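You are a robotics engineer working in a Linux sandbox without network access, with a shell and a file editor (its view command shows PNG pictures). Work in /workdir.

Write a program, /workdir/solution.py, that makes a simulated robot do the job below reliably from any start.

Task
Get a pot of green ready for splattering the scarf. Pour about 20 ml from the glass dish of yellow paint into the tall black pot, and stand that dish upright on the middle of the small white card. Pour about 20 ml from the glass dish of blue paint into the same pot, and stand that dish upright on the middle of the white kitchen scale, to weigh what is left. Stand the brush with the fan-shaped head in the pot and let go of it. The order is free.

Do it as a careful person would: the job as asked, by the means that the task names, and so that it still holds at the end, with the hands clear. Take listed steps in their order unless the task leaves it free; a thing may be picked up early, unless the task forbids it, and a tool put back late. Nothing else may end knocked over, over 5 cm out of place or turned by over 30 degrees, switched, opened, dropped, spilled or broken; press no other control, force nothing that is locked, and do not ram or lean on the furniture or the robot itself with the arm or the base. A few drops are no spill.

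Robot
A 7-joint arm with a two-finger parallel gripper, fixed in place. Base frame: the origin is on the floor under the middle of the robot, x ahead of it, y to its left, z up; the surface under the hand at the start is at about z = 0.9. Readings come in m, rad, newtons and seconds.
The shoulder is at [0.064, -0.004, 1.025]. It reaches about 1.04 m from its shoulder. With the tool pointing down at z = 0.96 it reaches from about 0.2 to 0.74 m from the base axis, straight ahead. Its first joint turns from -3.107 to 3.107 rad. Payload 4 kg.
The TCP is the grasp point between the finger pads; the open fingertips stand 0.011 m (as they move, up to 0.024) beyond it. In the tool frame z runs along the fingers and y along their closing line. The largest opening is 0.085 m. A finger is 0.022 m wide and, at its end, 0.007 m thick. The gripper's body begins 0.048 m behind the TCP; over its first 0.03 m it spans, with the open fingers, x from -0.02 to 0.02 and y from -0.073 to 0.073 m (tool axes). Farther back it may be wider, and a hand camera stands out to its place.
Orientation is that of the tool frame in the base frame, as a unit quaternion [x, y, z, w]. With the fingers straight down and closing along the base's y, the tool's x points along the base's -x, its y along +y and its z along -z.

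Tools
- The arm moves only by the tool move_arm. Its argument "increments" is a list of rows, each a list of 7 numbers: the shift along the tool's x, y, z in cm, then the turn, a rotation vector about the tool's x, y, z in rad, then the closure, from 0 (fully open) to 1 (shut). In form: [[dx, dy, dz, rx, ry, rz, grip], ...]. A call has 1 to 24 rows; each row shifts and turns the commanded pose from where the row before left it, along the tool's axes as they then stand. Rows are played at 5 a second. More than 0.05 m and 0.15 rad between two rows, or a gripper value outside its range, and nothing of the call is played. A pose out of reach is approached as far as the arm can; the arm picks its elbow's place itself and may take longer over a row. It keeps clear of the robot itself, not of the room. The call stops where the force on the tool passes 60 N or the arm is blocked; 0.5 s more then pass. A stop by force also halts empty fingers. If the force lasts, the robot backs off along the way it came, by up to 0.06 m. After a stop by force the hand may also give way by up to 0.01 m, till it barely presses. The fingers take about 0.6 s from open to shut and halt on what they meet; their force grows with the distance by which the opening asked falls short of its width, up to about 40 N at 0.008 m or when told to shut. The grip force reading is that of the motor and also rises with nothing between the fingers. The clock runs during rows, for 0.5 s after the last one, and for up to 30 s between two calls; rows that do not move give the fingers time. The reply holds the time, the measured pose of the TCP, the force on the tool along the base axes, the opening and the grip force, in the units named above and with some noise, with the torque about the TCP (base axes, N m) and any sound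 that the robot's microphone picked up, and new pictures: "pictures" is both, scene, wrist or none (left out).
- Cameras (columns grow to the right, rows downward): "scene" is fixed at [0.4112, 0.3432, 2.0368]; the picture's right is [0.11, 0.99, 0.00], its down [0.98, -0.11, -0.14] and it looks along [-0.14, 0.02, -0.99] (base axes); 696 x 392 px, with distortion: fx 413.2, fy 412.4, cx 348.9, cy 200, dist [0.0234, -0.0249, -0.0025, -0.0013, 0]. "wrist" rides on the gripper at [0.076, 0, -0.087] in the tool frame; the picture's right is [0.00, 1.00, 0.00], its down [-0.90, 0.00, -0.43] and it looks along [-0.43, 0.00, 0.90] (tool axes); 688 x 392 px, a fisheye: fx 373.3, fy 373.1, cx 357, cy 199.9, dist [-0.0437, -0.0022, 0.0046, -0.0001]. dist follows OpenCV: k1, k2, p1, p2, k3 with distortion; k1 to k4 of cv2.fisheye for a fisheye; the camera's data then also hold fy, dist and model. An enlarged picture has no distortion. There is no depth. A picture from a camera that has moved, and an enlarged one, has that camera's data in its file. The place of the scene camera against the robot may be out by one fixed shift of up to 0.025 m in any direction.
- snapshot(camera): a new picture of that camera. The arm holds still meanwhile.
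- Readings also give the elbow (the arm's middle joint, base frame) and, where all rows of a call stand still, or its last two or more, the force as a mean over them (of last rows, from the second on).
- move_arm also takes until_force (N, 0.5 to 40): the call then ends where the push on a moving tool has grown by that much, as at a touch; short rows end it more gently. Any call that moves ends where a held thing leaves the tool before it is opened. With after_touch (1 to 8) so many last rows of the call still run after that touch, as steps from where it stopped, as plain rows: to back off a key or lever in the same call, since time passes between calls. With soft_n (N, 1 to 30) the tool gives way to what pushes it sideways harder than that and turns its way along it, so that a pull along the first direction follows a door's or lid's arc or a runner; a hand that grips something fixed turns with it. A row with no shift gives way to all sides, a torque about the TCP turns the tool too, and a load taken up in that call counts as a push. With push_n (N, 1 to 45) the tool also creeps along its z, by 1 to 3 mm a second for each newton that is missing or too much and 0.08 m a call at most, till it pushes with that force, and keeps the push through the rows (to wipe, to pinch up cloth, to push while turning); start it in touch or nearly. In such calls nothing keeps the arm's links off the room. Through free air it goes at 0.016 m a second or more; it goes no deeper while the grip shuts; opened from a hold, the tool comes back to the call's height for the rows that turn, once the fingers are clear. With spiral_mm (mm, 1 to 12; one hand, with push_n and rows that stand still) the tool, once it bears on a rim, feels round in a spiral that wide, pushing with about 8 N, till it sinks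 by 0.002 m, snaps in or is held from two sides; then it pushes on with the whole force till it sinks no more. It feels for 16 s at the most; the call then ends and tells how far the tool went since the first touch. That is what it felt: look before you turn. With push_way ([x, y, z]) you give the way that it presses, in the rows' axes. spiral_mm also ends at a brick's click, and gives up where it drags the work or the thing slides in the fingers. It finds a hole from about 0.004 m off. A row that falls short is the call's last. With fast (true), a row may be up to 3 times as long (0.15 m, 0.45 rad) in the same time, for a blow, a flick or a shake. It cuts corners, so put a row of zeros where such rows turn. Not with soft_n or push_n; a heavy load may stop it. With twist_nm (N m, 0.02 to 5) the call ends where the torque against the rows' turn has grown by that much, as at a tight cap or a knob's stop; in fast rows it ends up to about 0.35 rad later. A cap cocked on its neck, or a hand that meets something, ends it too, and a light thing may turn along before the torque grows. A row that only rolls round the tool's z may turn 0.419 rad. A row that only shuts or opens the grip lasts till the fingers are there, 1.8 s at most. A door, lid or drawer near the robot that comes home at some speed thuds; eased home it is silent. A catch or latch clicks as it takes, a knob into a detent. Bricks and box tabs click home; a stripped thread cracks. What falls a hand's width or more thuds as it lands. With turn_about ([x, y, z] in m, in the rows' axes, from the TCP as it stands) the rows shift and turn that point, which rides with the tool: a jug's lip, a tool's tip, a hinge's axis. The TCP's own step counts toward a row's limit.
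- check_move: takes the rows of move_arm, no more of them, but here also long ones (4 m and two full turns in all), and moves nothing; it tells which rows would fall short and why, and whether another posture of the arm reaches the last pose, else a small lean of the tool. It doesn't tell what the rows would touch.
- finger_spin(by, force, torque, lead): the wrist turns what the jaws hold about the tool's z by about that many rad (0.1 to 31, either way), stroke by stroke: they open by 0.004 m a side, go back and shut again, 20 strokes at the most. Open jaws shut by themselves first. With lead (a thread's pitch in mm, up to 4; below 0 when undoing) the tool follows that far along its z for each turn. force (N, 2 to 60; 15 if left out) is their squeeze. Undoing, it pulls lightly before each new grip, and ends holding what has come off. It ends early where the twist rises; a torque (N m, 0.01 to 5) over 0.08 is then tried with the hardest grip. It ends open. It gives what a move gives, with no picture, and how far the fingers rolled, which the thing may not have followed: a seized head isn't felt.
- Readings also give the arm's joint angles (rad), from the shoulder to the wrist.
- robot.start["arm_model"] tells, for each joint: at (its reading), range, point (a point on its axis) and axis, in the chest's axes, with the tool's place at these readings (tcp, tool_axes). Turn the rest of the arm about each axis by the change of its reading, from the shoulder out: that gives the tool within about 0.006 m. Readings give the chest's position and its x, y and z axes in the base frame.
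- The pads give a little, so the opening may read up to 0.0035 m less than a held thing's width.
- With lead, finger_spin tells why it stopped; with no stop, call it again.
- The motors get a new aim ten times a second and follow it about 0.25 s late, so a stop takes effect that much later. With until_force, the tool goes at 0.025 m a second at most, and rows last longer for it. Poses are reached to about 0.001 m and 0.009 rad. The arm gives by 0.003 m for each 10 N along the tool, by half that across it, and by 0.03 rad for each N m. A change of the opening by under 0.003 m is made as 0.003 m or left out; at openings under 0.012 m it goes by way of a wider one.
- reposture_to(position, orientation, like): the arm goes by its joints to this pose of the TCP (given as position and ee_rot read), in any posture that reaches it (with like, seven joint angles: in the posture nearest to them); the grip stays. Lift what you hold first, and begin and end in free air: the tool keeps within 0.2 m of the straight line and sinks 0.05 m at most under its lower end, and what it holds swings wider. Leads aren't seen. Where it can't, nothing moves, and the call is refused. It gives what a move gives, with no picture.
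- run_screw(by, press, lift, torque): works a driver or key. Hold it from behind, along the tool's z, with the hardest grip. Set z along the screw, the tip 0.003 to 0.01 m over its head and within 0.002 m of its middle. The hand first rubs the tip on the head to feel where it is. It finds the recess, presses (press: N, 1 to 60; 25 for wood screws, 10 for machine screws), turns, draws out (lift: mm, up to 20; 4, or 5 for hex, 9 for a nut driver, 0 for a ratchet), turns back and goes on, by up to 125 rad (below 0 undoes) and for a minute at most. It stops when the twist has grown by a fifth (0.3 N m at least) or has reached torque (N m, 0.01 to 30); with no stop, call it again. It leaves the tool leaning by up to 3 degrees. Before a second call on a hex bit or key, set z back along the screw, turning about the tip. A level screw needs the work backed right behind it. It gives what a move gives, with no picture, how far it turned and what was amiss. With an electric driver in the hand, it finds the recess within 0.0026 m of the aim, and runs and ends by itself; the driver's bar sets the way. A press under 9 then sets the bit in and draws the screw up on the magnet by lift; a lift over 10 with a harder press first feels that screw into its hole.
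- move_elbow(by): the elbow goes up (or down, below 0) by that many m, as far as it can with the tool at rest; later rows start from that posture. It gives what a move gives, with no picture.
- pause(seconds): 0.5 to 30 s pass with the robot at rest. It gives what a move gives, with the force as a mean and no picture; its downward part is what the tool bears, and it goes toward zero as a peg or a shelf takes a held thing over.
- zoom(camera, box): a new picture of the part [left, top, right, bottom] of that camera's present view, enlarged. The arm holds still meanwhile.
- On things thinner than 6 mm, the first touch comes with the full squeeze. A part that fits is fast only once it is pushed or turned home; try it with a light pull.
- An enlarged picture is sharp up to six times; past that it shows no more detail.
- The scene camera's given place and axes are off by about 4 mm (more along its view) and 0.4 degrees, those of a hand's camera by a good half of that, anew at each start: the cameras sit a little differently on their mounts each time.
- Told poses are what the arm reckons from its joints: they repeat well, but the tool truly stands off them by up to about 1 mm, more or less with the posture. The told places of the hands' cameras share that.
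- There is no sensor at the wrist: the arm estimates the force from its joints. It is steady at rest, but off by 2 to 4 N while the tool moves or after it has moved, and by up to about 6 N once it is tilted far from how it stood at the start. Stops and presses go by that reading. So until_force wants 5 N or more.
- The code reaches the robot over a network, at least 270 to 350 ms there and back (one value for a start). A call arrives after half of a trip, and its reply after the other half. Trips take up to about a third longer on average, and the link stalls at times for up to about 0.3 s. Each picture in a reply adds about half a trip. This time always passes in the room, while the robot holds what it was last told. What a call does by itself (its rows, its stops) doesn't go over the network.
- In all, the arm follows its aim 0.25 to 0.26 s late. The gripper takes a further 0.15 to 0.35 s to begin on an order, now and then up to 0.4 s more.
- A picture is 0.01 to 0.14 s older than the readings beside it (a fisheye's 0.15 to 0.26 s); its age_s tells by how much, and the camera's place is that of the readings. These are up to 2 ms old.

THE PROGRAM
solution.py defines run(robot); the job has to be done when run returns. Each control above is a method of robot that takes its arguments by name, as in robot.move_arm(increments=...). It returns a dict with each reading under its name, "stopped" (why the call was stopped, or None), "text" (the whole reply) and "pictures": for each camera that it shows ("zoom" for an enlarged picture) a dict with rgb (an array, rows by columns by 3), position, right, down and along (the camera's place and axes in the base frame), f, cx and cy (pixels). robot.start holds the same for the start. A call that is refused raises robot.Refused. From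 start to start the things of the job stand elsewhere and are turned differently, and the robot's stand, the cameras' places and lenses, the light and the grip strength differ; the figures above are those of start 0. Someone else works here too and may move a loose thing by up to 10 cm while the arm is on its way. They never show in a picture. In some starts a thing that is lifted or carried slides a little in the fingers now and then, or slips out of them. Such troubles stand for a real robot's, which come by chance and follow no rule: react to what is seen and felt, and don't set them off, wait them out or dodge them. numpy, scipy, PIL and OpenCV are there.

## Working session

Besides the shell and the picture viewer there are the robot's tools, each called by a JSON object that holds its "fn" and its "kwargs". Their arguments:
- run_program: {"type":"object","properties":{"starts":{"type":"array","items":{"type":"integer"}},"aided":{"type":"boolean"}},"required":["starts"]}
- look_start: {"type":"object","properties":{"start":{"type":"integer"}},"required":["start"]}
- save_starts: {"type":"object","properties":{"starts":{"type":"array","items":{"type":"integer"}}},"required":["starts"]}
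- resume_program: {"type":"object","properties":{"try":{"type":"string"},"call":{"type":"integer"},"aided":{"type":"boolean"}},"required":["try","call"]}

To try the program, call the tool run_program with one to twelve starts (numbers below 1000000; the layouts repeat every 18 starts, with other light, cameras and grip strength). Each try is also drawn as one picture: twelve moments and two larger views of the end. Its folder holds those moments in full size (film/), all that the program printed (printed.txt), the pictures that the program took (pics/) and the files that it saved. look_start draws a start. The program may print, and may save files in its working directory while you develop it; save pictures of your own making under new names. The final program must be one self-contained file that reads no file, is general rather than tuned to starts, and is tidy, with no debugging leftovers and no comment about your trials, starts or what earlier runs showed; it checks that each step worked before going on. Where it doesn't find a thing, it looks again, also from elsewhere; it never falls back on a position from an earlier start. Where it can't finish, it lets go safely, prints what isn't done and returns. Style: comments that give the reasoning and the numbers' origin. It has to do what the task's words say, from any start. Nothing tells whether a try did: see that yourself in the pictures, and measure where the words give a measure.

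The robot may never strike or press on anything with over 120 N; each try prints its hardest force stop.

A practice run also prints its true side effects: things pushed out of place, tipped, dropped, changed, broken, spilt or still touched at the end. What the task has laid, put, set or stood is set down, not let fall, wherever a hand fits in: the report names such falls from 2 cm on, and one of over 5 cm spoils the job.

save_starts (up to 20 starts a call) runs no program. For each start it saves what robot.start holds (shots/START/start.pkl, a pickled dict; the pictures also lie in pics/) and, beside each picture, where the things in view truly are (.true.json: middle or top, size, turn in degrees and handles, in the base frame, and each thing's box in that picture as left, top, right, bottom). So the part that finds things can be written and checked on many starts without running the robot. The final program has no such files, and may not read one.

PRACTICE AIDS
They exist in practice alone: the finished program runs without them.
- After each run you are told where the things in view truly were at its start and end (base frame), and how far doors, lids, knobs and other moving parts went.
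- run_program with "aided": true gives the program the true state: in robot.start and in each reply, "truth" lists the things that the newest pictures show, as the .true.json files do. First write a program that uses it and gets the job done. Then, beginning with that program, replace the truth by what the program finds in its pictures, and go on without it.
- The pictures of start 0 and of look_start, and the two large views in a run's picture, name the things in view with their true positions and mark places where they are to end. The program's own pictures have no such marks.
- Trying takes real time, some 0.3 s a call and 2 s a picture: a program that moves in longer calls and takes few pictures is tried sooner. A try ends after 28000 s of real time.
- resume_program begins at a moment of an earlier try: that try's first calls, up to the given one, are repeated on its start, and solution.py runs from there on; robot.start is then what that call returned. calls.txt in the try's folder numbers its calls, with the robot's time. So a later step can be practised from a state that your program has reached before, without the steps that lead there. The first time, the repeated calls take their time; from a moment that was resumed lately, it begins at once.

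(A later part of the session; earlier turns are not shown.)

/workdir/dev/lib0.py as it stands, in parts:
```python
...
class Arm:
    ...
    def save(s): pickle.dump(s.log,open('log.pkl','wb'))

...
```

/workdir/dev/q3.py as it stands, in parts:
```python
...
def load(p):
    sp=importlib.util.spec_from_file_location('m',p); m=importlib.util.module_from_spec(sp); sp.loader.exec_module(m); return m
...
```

View /workdir/runs/037_start502/film.png

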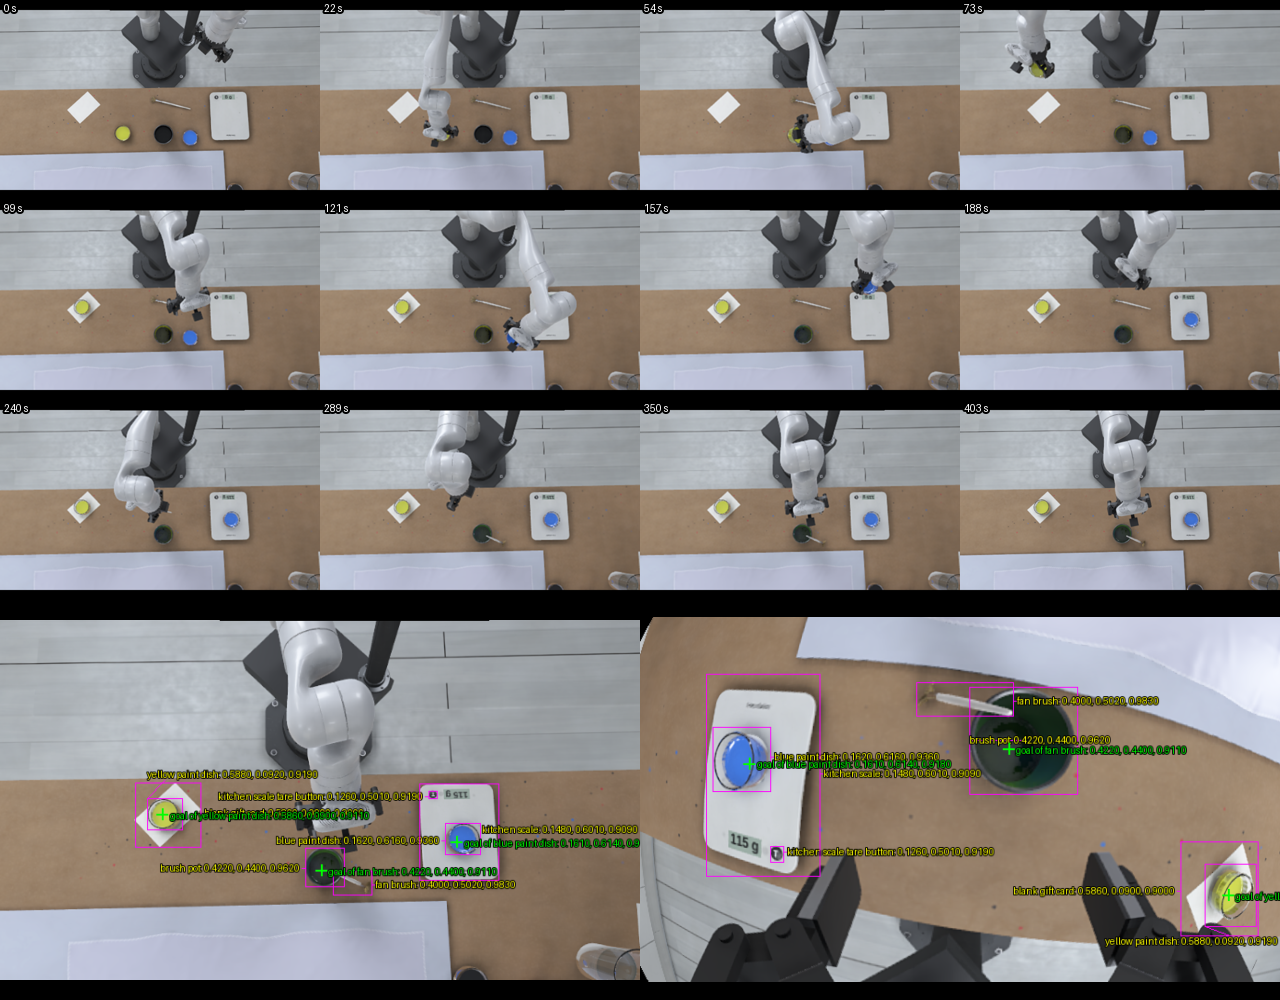

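View /workdir/m.png

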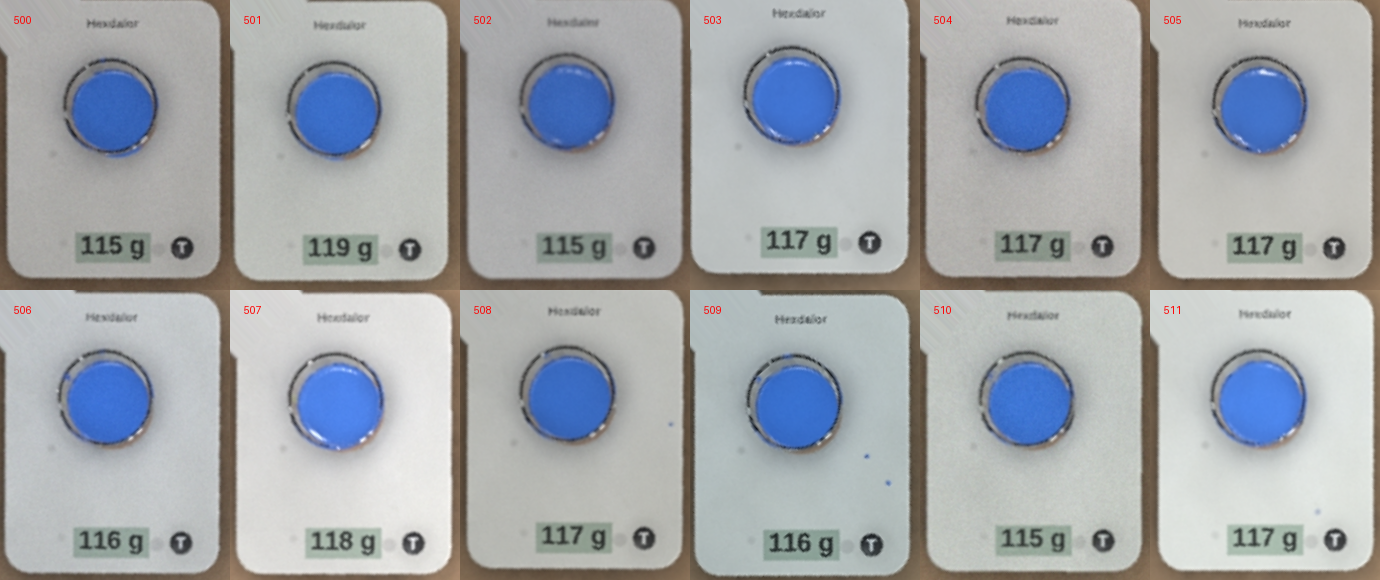

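```bash
cd /workdir; python3 - <<'EOF'
from PIL import Image, ImageDraw
import json
fs=['114','117','124','127','130','134','143','155','167']
W=Image.new('RGB',(3*600,3*342))
for k,f in enumerate(fs):
    im=Image.open(f'runs/037_start502/pics/{f}_wrist.png').convert('RGB').resize((600,342),Image.LANCZOS)
    ImageDraw.Draw(im).text((20,4),f,fill=(255,0,0)); W.paste(im,(600*(k%3),342*(k//3)))
    d=json.load(open(f'runs/037_start502/pics/{f}_wrist.json')); print(f,d['position'],d['along'])
W.save('m2.png')
EOF
ls runs/037_start502/film; sed -n 140,420p dev/b_see.py
```

```text
114 [0.3229, 0.3247, 1.2008] [-0.1144, 0.1992, -0.9733]
117 [0.2927, 0.3781, 1.0409] [-0.1138, 0.2022, -0.9727]
124 [0.2578, 0.3097, 1.2778] [-0.0504, -0.0853, -0.9951]
127 [0.333, 0.2797, 1.2772] [-0.0642, -0.0714, -0.9954]
130 [0.4094, 0.2836, 1.2006] [-0.1061, 0.2058, -0.9728]
134 [0.4086, 0.2863, 1.01] [-0.2917, 0.5335, -0.7939]
143 [0.3872, 0.4098, 1.2781] [-0.0542, -0.0771, -0.9956]
155 [0.46, 0.3531, 0.963] [-0.329, 0.8405, 0.4306]
167 [0.3932, 0.4076, 1.2786] [-0.0605, -0.0749, -0.9954]
00_0s.png
01_22s.png
02_54s.png
03_73s.png
04_99s.png
05_121s.png
06_157s.png
07_188s.png
08_240s.png
09_289s.png
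10_350s.png
11_403s.png
        brown = tint_of(self.rgb) @ PAPER_TINT / (PAPER_TINT @ PAPER_TINT)
        self.white = ramp(brown, 0.7, 0.4) * ramp(self.bright[..., 2], 1.0, 1.35)
        on_paper = (np.abs(brown - 1.1) < 0.5) * self.seen
        window = (int(0.3 / self.STEP),) * 2
        on_table = cv2.blur(on_paper, window) > 0.25 * cv2.blur(self.seen, window)
        radius = np.hypot(self.points[..., 0], self.points[..., 1])
        self.allowed = on_table & (radius > 0.25) & (radius < reach)

    @staticmethod
    def grid(xs, ys, z):
        return np.stack([*np.meshgrid(xs, ys), np.full((len(ys), len(xs)), z)], axis=-1)

    def offsets(self, size, yaw=0.0):
        """A pattern's cells, as distances from its middle along and across `yaw`."""
        n = int(size / self.STEP) + 1
        x, y = np.meshgrid(*[np.arange(-n, n + 1) * self.STEP] * 2)
        return x * np.cos(yaw) + y * np.sin(yaw), y * np.cos(yaw) - x * np.sin(yaw)

    def mean(self, values, cells, unseen):
        """The mean of `values` under a pattern, at each place; unseen cells count `unseen`."""
        filled = ((values - unseen) * self.seen).astype(np.float32)
        weights = cells.astype(np.float32) / cells.sum()
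        return cv2.filter2D(filled, -1, weights, borderType=cv2.BORDER_CONSTANT) + unseen

    def contrast(self, values, inner, outer):
        """1 where `values` fill the inner cells and none of the outer; unseen parts give 0.3."""
        return self.mean(values, inner, 0.65) - self.mean(values, outer, 0.35)

    def peak(self, score):
        """The best score and its place: the middle of its plateau."""
        score = np.where(self.allowed, score, -1.0)
        best = np.unravel_index(score.argmax(), score.shape)
        labels, _ = ndimage.label(score > score[best] - 0.04)
        return float(score[best]), self.points[labels == labels[best]].mean(axis=0)


class Place:
    """Where a thing is; `yaw` is the direction of its length, if it has one."""

    def __init__(self, point, yaw=0.0, score=0.0):
        self.point, self.yaw, self.score = np.asarray(point, float), yaw, score

    def offsets(self, points):
        """The distances of points from the thing's middle, along it and across it."""
        return [(points - self.point) @ heading(self.yaw + turn) for turn in (0.0, np.pi / 2)]

    def strip(self, along, across):
        """The grid of points at these distances."""
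        return (self.point + along[:, None, None] * heading(self.yaw)
                + across[None, :, None] * heading(self.yaw + np.pi / 2))


def find_dish(picture, colour, floor=TABLE_Z):
    """A disc of paint as wide as a dish's bore, about 2 cm above what the dish stands on."""
    view = TopView(picture, floor + 0.02)
    radius = np.hypot(*view.offsets(0.055))
    paint = ramp(paint_index(view.rgb, colour), 0.35, 0.6) * (view.bright.max(-1) > 0.7)
    score, point = view.peak(view.contrast(paint, radius < 0.030, np.abs(radius - 0.048) < 0.005))
    return Place(point, score=score) if score > 0.6 else None


def find_pot(picture, least=0.52):
    """The pot's dark mouth.  Its glossy outside mirrors the table and is of no use."""
    view = TopView(picture, POT_TOP, reach=0.78)
    radius = np.hypot(*view.offsets(0.055))
    dark = ramp(view.bright[..., ::2].mean(-1), 0.55, 0.35)    # not green, which the paint gives
    score, point = view.peak(view.contrast(dark, radius < 0.036, np.abs(radius - 0.046) < 0.005))
    return Place(point, score=score) if score > least else None


def beyond_outline(along, across, size):
    return np.maximum(np.abs(along) - size[0] / 2, np.abs(across) - size[1] / 2)


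def find_white_rectangle(view, size):
    """Only a band along the outline counts, so a thing standing in the middle does no harm."""
    found = []
    for yaw in np.radians(np.arange(0, 180, 5)):
        beyond = beyond_outline(*view.offsets(np.hypot(*size) / 2 + 0.015, yaw), size)
        score, point = view.peak(view.contrast(view.white, np.abs(beyond + 0.006) < 0.005,
                                               np.abs(beyond - 0.007) < 0.006))
        found.append(Place(point, yaw, score))
    best = max(found, key=lambda place: place.score)
    # A corner of the scarf has two of the four sides, and so scores a little over a half.
    return best if best.score > 0.65 else None


def find_card(picture):
    return find_white_rectangle(TopView(picture, CARD_TOP), CARD_SIZE)


def find_scale(picture):
    """The scale's body; `yaw` points from its display to its pan."""
    view = TopView(picture, SCALE_TOP)
    scale = find_white_rectangle(view, SCALE_SIZE)
    if scale is None:
        return None
    along, across = scale.offsets(view.points)
    marked = {}
    for side in (1, -1):
        end = (np.abs(side * along - 0.085) < 0.015) & (np.abs(across) < 0.068)
        if view.seen[end].mean() > 0.9:
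            red = view.rgb[end][:, 0]
            marked[side] = np.mean(red < 0.85 * np.percentile(red, 70))
    # Display and button cover a third of their end, the maker's name a twentieth of the other.
    if len(marked) == 2:
        display = max(marked, key=marked.get)
    elif marked:
        (side, share), = marked.items()
        display = side if share > 0.18 else -side
    else:
        display = -np.sign(np.cos(scale.yaw - outward(scale.point)))   # facing its user
    scale.yaw += np.pi * (display > 0)
    return scale


def find_brush(picture):
    """The brush's middle; `yaw` points from its tail to its head."""
    view = TopView(picture, BRUSH_Z)
    # The handle is a thin ridge in the blue channel, which the brown paper is poor in.
    blue = np.log(view.rgb[..., 2] + 8)
    ridge = ramp(blue - cv2.morphologyEx(blue, cv2.MORPH_OPEN, np.ones((7, 7))), 0.1, 0.45)
    found = []
    for yaw in np.radians(np.arange(0, 180, 4)):
        along, across = view.offsets(0.075, yaw)
        beside = view.mean(np.maximum(view.white, ridge),
                           (np.abs(along) < 0.07) & (np.abs(np.abs(across) - 0.012) < 0.004), 0.35)
        score, point = view.peak(view.mean(ridge, (np.abs(along) < 0.07) & (np.abs(across) < 0.002),
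                                           0.3) - beside)
        found.append(Place(point, yaw, score))
    brush = max(found, key=lambda place: place.score)
    return trace_brush(picture, brush) if brush.score > 0.45 else None


def trace_brush(picture, brush):
    """Lay the line exactly on the handle, then tell the head from the tail."""
    along, across = np.arange(-0.15, 0.15, 0.001), np.arange(-0.016, 0.0161, 0.0005)
    middle = np.abs(across) < 0.008
    for _ in range(3):
        points = brush.strip(along, across)
        rgb, inside = picture.colours(points)
        seen = inside & ~picture.hidden(points)
        blue = np.log(rgb[..., 2] + 8)
        ground = np.maximum(blue[:, :8].mean(1), blue[:, -8:].mean(1))
        handle = ramp(blue - ground[:, None], 0.15, 0.45) * seen * middle
        weight = handle.sum(1) * (np.abs(along) < 0.06)
        if np.count_nonzero(weight) < 30:
            return None
        slope, shift = np.polyfit(along, handle @ across / (handle.sum(1) + 1e-6), 1, w=weight)
        brush = Place(brush.point + shift * heading(brush.yaw + np.pi / 2),
                      brush.yaw + np.arctan(slope))
    white = handle.max(1)
    # Bristles are yellower than paper or floor by 0.06 to 0.13 of the paint's index.
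    yellow = paint_index(rgb, "yellow") - np.median(paint_index(rgb, "yellow")[seen])
    bristles = ramp((yellow * seen)[:, np.abs(across) < 0.01].mean(1), 0.02, 0.08)

    def between(values, way, tail, near, far):
        from_tail = (along - tail) * way
        return values[(from_tail >= near) & (from_tail < far)].mean()

    # From the tail: nothing before it, 14 cm of white, a metal ferrule, 2 cm of tan bristles.
    fit, way, tail = max(
        (between(white, way, tail, 0, 0.14) + between(white, way, tail, 0, 0.01) / 2
         - between(white, way, tail, -0.01, 0) / 2 - between(white, way, tail, 0.172, 0.187) / 2
         + between(bristles, way, tail, 0.172, 0.187), way, tail)
        for way in (1, -1) for tail in -way * np.arange(0.04, 0.125, 0.001))
    # The scene camera is too far off to show bristles; it only says where to look.
    if picture.on_hand and between(bristles, way, tail, 0.172, 0.187) < 0.25:
        return None
    return Place(brush.point + (tail + way * BRUSH_LENGTH / 2) * heading(brush.yaw),
                 brush.yaw + np.pi * (way < 0), fit)


def outline_in_place(picture, place, size):
    """From close above: does what shows of a white rectangle's outline lie where it lay?"""
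    view = TopView(picture, place.point[2])
    beyond = beyond_outline(*place.offsets(view.points), size)
    inner, outer = (view.white[(np.abs(beyond - gap) < 0.004) & (view.seen > 0)]
                    for gap in (-0.010, 0.010))
    return min(inner.size, outer.size) > 0 and inner.mean() - outer.mean() > 0.75


def tail_in_place(picture, brush):
    """From close above: does the white handle still begin where it began?"""
    from_tail, across = np.arange(-0.02, 0.08, 0.001), np.arange(-0.011, 0.0111, 0.001)
    blue = picture.colours(brush.strip(from_tail - BRUSH_LENGTH / 2, across))[0][..., 2]
    handle = blue[:, 4:-4].max(1) > 1.3 * np.maximum(blue[:, 0], blue[:, -1])
    return handle[from_tail > 0.008].mean() > 0.8 and handle[from_tail < -0.008].mean() < 0.5


def wall_hides_handle(picture, pot):
    """Seen from the side, the pot's dark wall lies in front of a brush that is inside."""
    facing = np.arctan2(*(picture.eye - pot.point)[1::-1])
    wall = np.array([[pot.point + POT_RADIUS * heading(facing + angle) - down * UP
                      for angle in np.linspace(-0.5, 0.5, 41)] for down in (0.008, 0.012, 0.016)])
    # The wall is far darker than the table, the white handle brighter.
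    return np.percentile(picture.colours(wall)[0].mean(-1), 95) < np.median(picture.rgb)


def handle_in_mouth(picture, pot):
    """Seen from above, a standing brush's white handle crosses the pot's dark mouth."""
    view = TopView(picture, POT_TOP)
    mouth = np.linalg.norm(view.points - pot.point, axis=-1) < POT_RADIUS - 0.008
    return np.sum(view.bright[mouth][:, 2] > 0.9) >= 8      # 1 cm of handle


FINDERS = {"yellow": partial(find_dish, colour="yellow"), "blue": partial(find_dish, colour="blue"),
           "pot": find_pot, "card": find_card, "scale": find_scale, "brush": find_brush}
```

View /workdir/m2.png

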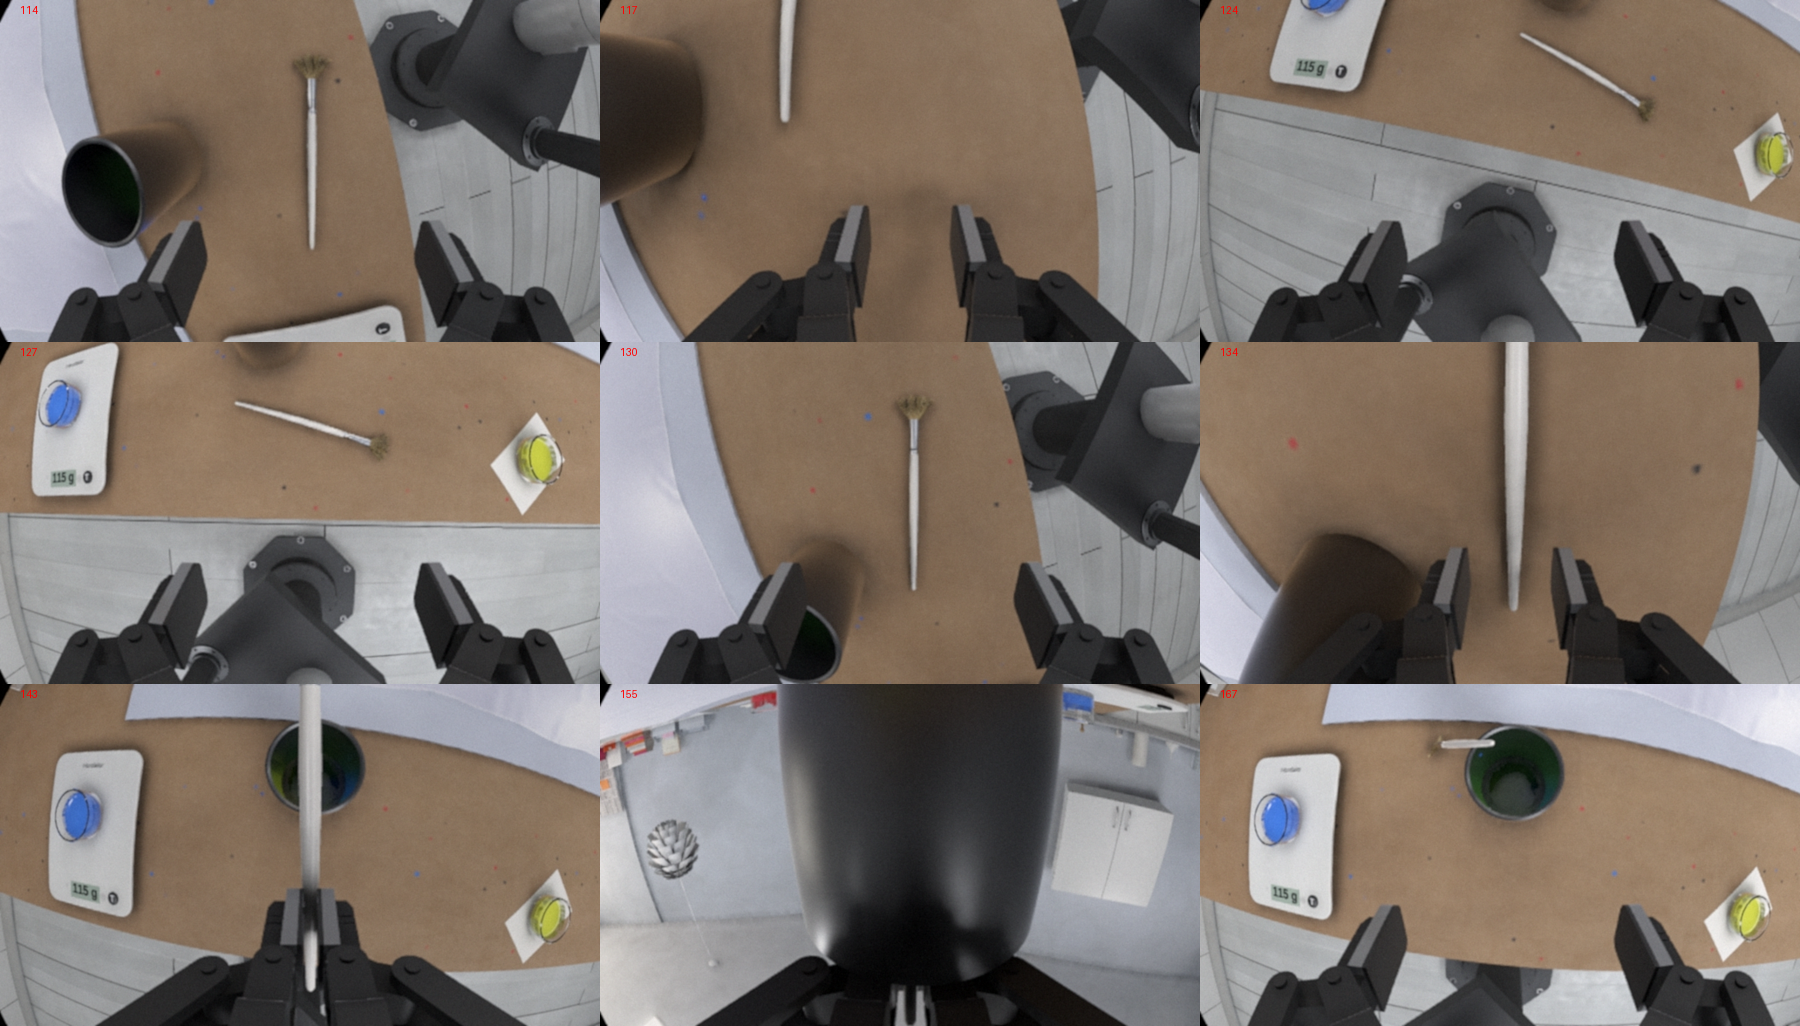

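```bash
cd /workdir; cat > dev/q18.py <<'EOF'
from PIL import Image, ImageDraw
import json,glob,sys,numpy as np
ds=sorted(sum((glob.glob('/workdir/runs/'+a+'_start*') for a in sys.argv[1:]),[]))
A=[];B=[]
for d in ds:
    fs=sorted(glob.glob(d+'/pics/*wrist.png'))
    for i,f in enumerate(fs):
        if json.load(open(f[:-4]+'.json'))['along'][2]>0:
            A.append((d[-3:],fs[i-1],f))
W=Image.new('RGB',(1800,800*-(-len(A)//15)))
for k,(s,f,g) in enumerate(A):
    for j,(h,box) in enumerate(((f,(297,0,417,392)),(g,(177,0,537,392)))):
        im=Image.open(h).convert('RGB').crop(box).resize((120,392),Image.LANCZOS); ImageDraw.Draw(im).text((2,4),s,fill=(255,0,0)); W.paste(im,(120*(k%15),800*(k//15)+396*j))
W.save('/workdir/m2.png')
EOF
python3 dev/q18.py 037 033
```

```text
(no output)
```

View /workdir/m2.png

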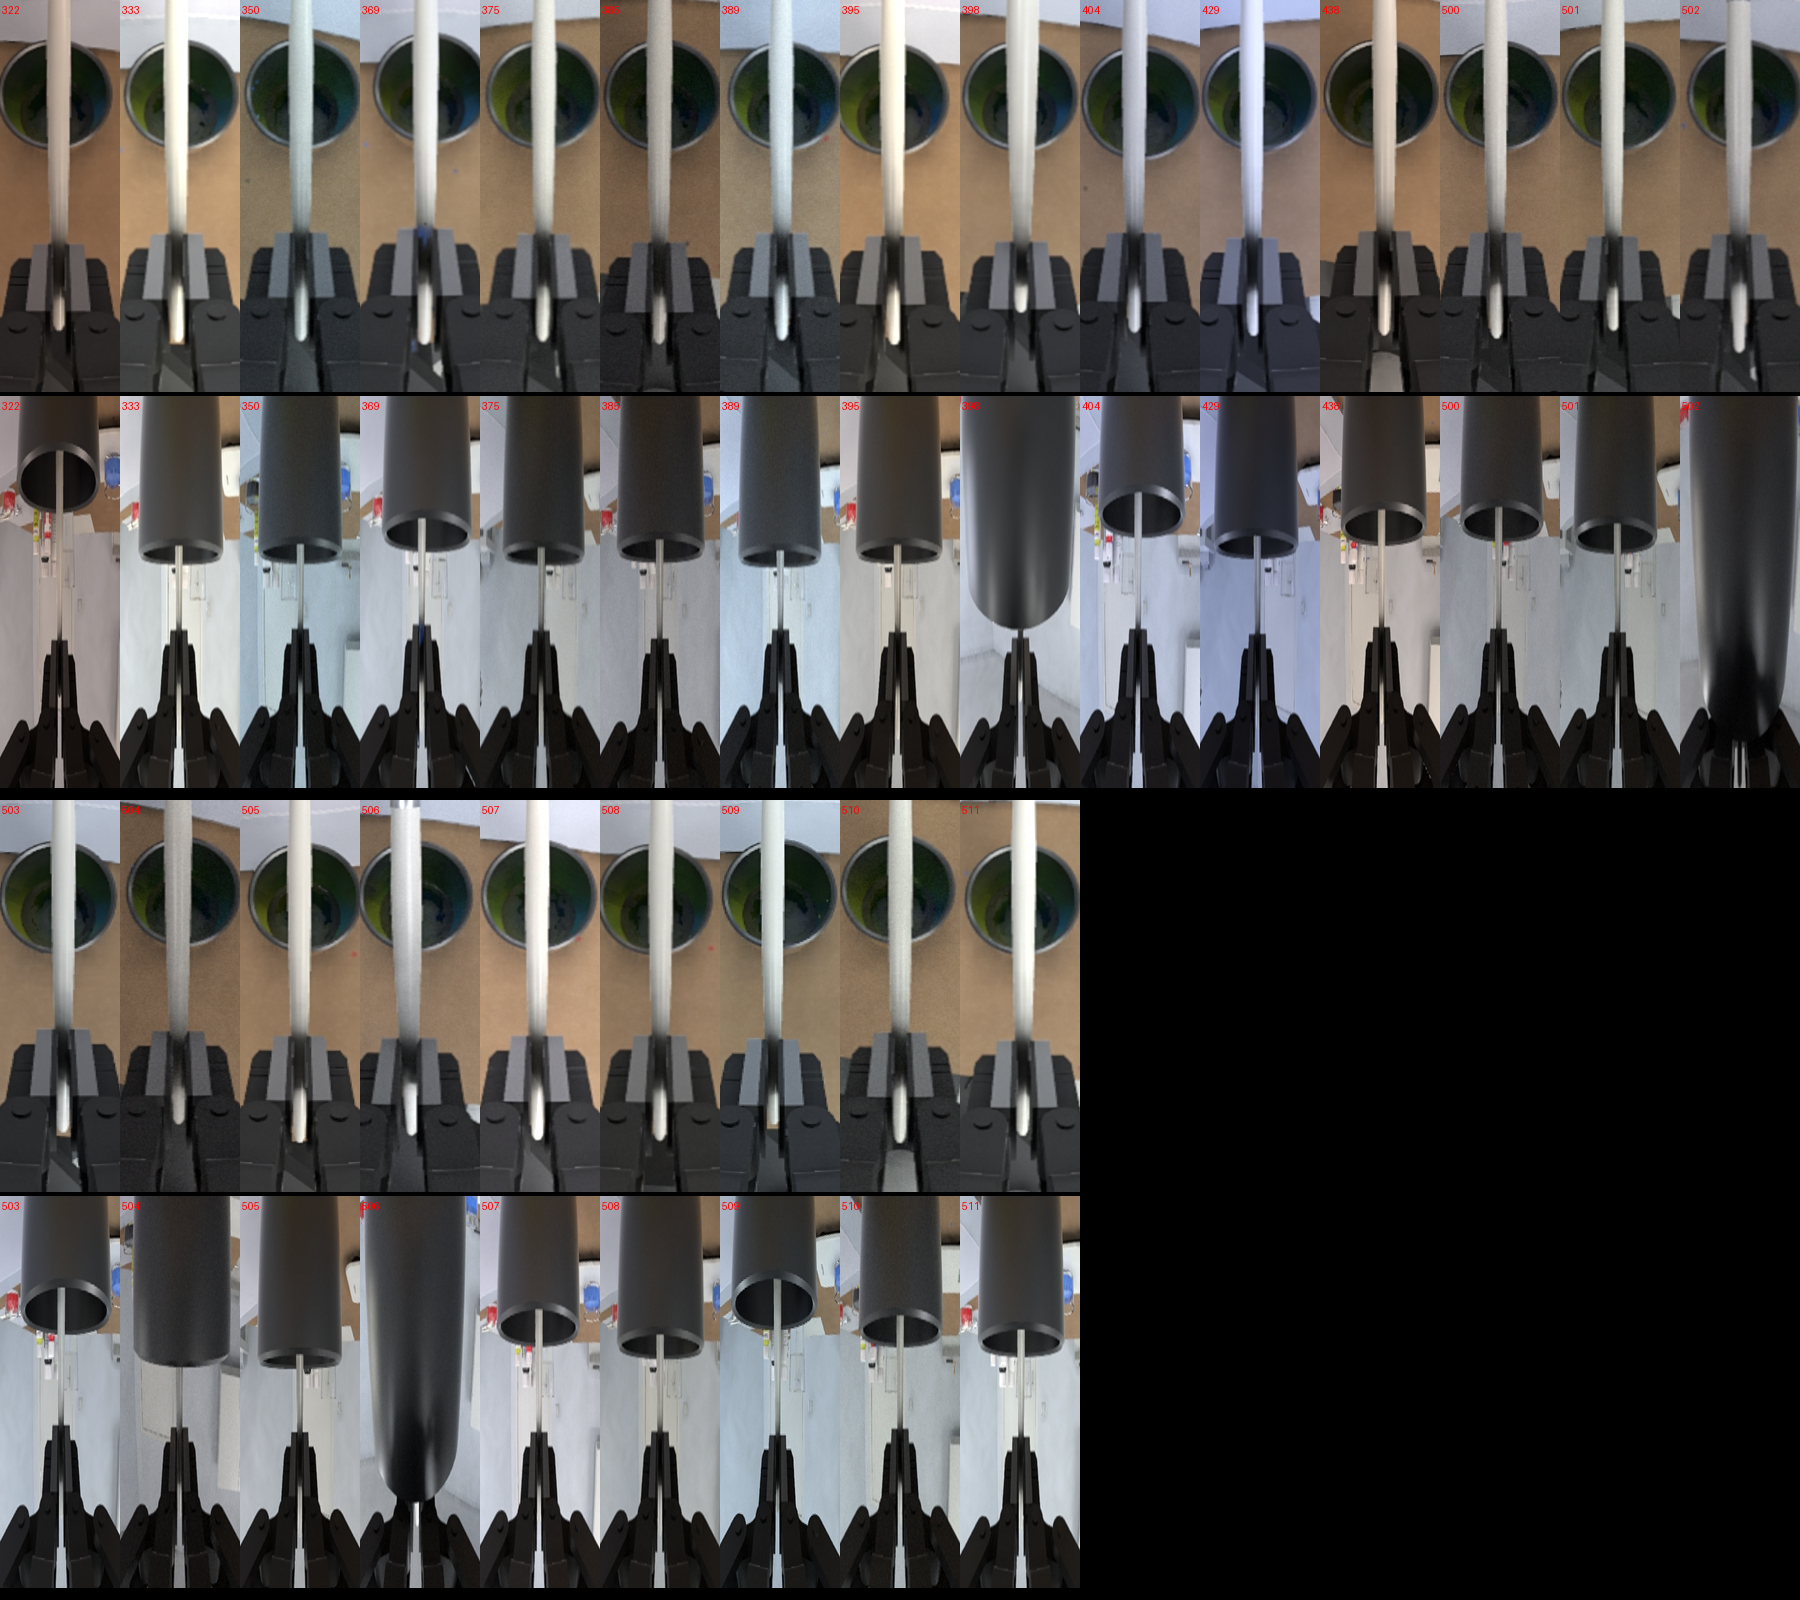

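```bash
cd /workdir/dev; cat > q19.py <<'EOF'
import sys,glob,pickle,numpy as np
sys.dont_write_bytecode=True
from scipy.spatial.transform import Rotation
shown=False
for f in sorted(glob.glob('/workdir/runs/*/log.pkl')):
    try: log=pickle.load(open(f,'rb'))
    except Exception as e: continue
    if not isinstance(log,list) or not isinstance(log[0],dict) or 'rep' not in log[0]: continue
    if not log[0]['rep'].get('truth'): continue
    rd=log[0]['rep']; out=[]; lastT=None; held=False
    for i,e in enumerate(log):
        r=e['rep']
        if e['name'] in ('move_arm','pause','reposture_to'): rd=r
        A=Rotation.from_quat(rd['ee_rot']).as_matrix(); tcp=np.array(rd['position']); lean=np.degrees(np.arctan2(A[2,0],-A[2,2]))
        h=0.002<rd['opening']<0.012
        if h and not held and lastT is not None:
            x=(np.array(lastT['centre'])-tcp)@A*1000; out.append('| grasp lean %3.0f open %.1f (%3.0f %3.0f)'%(lean,rd['opening']*1000,x[0],x[2]))
        held=h
        T=[t for t in r.get('truth') or [] if t['name']=='fan brush']
        if not T or e['name'] not in('zoom','snapshot'): continue
        lastT=T[0]
        if h:
            if not shown: print(T[0]); shown=True
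            x=(np.array(T[0]['centre'])-tcp)@A*1000; out.append('lean %3.0f (%3.0f %3.0f %3.0f) t%s o%.1f'%(lean,*x,T[0].get('tilt'),rd['opening']*1000))
    if out: print(f.split('/')[-2].ljust(14),*out)
EOF
python3 q19.py
```

```text
{'name': 'fan brush', 'centre': [0.322, 0.409, 1.158], 'size': [0.189, 0.037, 0.008], 'yaw': 58.0, 'tilt': 8, 'foot_top_z': [1.141, 1.175]}
006_start0     | grasp lean  12 open 5.3 ( 64  37) lean  20 ( 64   0  37) t8 o5.3 lean -66 ( 65  -0  35) t77 o5.3
007_start1     | grasp lean  12 open 5.6 ( 60  36) lean  20 ( 60  -0  36) t7 o5.6 lean -66 ( 59  -0  36) t78 o5.6
007_start2     | grasp lean -12 open 6.4 ( 48  13) lean  20 ( 49   1  12) t32 o6.4 lean -91 ( 48  -1  11) t77 o6.4
007_start3     | grasp lean  12 open 5.5 ( 63  37) lean  20 ( 65   0  38) t7 o5.3 lean -66 ( 66   0  35) t77 o5.3
007_start4     | grasp lean  12 open 5.5 ( 61  36) lean  20 ( 65  -0  38) t6 o5.1 lean -33 ( 69  -0  39) t46 o5.1 lean -32 ( 70  -0  39) t45 o5.1 lean -31 ( 70  -0  40) t44 o5.1 lean -28 ( 69  -0  40) t42 o5.1 lean -28 ( 69  -0  40) t42 o5.1
008_start2     | grasp lean -12 open 6.4 ( 48  13) lean  20 ( 49   1  12) t32 o6.4 lean -90 ( 48  -0  11) t76 o6.4
008_start4     | grasp lean  12 open 5.1 ( 62  37) lean  20 ( 64   0  38) t7 o5.1 lean -66 ( 66   0  36) t77 o5.1
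008_start5     | grasp lean  12 open 5.3 ( 60  36) lean  20 ( 61  -0  37) t8 o5.3 lean -66 ( 61   0  35) t77 o5.5
008_start6     | grasp lean  12 open 5.6 ( 60  36) lean  20 ( 61  -1  36) t7 o5.6 lean -67 ( 61  -0  34) t78 o5.6
008_start7     | grasp lean  12 open 5.5 ( 57  36) lean  20 ( 58   0  36) t7 o5.5 lean -66 ( 67   0  39) t80 o5.1
008_start8     | grasp lean  12 open 5.6 ( 59  36) lean  20 ( 60   0  36) t8 o5.6 lean -66 ( 60   0  35) t77 o5.6
009_start10    | grasp lean  12 open 5.3 ( 62  36) lean  20 ( 65  -1  38) t7 o5.3 lean -65 ( 63   0  38) t78 o5.3 lean -66 ( 63  -1  37) t77 o5.3 lean -66 ( 63  -1  37) t77 o5.3
009_start11    | grasp lean  12 open 5.6 ( 58  36) lean  20 ( 58   1  37) t7 o5.6 lean -66 ( 59   0  36) t79 o5.6 lean -66 ( 59   0  35) t77 o5.6 lean -66 ( 59   0  35) t77 o5.6
009_start12    | grasp lean  -0 open 6.1 ( 60  21) lean  19 ( 60  -0  21) t19 o6.1 lean -78 ( 60   0  21) t78 o6.1 lean -79 ( 60   0  19) t77 o6.1 lean -79 ( 60   0  19) t77 o6.1
009_start9     | grasp lean  12 open 5.8 ( 59  37) lean  20 ( 59  -0  37) t8 o5.8 lean -66 ( 59  -2  36) t79 o5.8 lean -66 ( 59  -1  35) t78 o5.8 lean -66 ( 59  -1  35) t78 o5.8
012_start10    | grasp lean  12 open 5.5 ( 62  36) lean  12 ( 62  -1  36) t1 o5.5 lean  12 ( 62  -1  36) t1 o5.5
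012_start13    | grasp lean  12 open 5.3 ( 62  36) lean  20 ( 68   1  38) t6 o5.3 lean -66 ( 74  -0  40) t80 o5.0
012_start14    | grasp lean  12 open 5.7 ( 58  34) lean  20 ( 60  -0  33) t8 o5.7 lean -67 ( 59  -0  33) t77 o5.7
012_start15    | grasp lean  12 open 5.8 ( 61  36) lean  20 ( 59   0  36) t8 o5.8 lean -66 ( 58   1  35) t77 o5.8
012_start16    | grasp lean  12 open 5.8 ( 58  35) lean  20 ( 61  -2  35) t8 o5.8 lean -66 ( 59   0  36) t77 o5.8
012_start17    | grasp lean -12 open 5.9 ( 60  10) lean  20 ( 60  -0  10) t31 o5.9 lean -90 ( 64  -0   9) t77 o5.5
034_start398   | grasp lean -12 open 5.8 ( 64  10) lean  20 ( 64  -0  10) t31 o5.8 lean -90 ( 64   0   8) t77 o5.8
034_start438   | grasp lean  12 open 5.5 ( 58  35) lean  20 ( 60  -0  36) t7 o5.5 lean -66 ( 65  -0  37) t79 o5.3
036_start200   | grasp lean -12 open 6.5 ( 48  13) lean  20 ( 46   1  14) t31 o6.5 lean -90 ( 52   0  11) t77 o6.5
036_start202   | grasp lean  12 open 5.2 ( 62  37) lean  20 ( 61   1  38) t7 o5.2 lean -66 ( 63   1  36) t78 o5.2
036_start209   | grasp lean  12 open 5.7 ( 59  35) lean  20 ( 58   1  35) t8 o5.7 lean -66 ( 62   0  37) t79 o5.7
036_start322   | grasp lean  12 open 5.1 ( 63  37) lean  20 ( 64  -1  37) t8 o5.1 lean -66 ( 67   1  37) t78 o5.1
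036_start398   | grasp lean -12 open 5.8 ( 63   9) lean  20 ( 71  -0   9) t30 o5.8 lean -90 ( 75  -0   6) t78 o5.1
036_start438   | grasp lean  12 open 5.5 ( 58  36) lean  20 ( 62  -0  37) t7 o5.5 lean -66 ( 65   0  37) t78 o5.3
```

```bash
cd /workdir; md5sum solution.py dev/final_v3.py; ls; ls dev; wc -l dev/*.py | tail -40
```

```text
988ea401c49fe658e929f5c0343aae12  solution.py
988ea401c49fe658e929f5c0343aae12  dev/final_v3.py
dev
m.png
m2.png
m_scene0.png
m_scene1.png
m_scene2.png
m_wrist0.png
m_wrist1.png
m_wrist2.png
pics
runs
shots
solution.py
start0
a_head.py
an.py
b_see.py
build.sh
c_gauge.py
d_arm.py
e1.py
e2.py
e3.py
e4.py
e_job.py
final_v1.py
final_v2.py
final_v3.py
j.py
k1.py
lib0.py
mont.py
p1.py
p2.py
p3.py
q1.py
q10.py
q11.py
q12.pkl
q12.py
q13.py
q14.py
q15.py
q16.py
q17.py
q18.py
q19.py
q2.py
q3.pkl
q3.py
q3.txt
q4.py
q5.py
q6.py
q7.py
q8.py
q9.pkl
q9.py
sc.py
t1.py
t10.py
t11.py
t12.py
t13.py
t14.py
t15.py
t2.py
t3.py
t4.py
t5.py
t6.py
t7.py
t8.py
t9.py
z_c.py
z_rec.py
z_score.py
z_swap.py
z_x1.py
z_x2.py
z_x3.py
z_x4.py
z_x5.py
z_x6.py
z_x7.py
    28 dev/q16.py
    32 dev/q17.py
    14 dev/q18.py
    25 dev/q19.py
    32 dev/q2.py
    35 dev/q3.py
    24 dev/q4.py
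    30 dev/q5.py
    24 dev/q6.py
    38 dev/q7.py
    16 dev/q8.py
    43 dev/q9.py
     7 dev/sc.py
    29 dev/t1.py
    22 dev/t10.py
    22 dev/t11.py
    19 dev/t12.py
    16 dev/t13.py
    17 dev/t14.py
    20 dev/t15.py
    17 dev/t2.py
    27 dev/t3.py
     7 dev/t4.py
     8 dev/t5.py
    25 dev/t6.py
    16 dev/t7.py
    17 dev/t8.py
    31 dev/t9.py
     1 dev/z_c.py
    36 dev/z_rec.py
    50 dev/z_score.py
     2 dev/z_swap.py
    21 dev/z_x1.py
    12 dev/z_x2.py
    11 dev/z_x3.py
    14 dev/z_x4.py
    16 dev/z_x5.py
     9 dev/z_x6.py
    28 dev/z_x7.py
  6082 total
```

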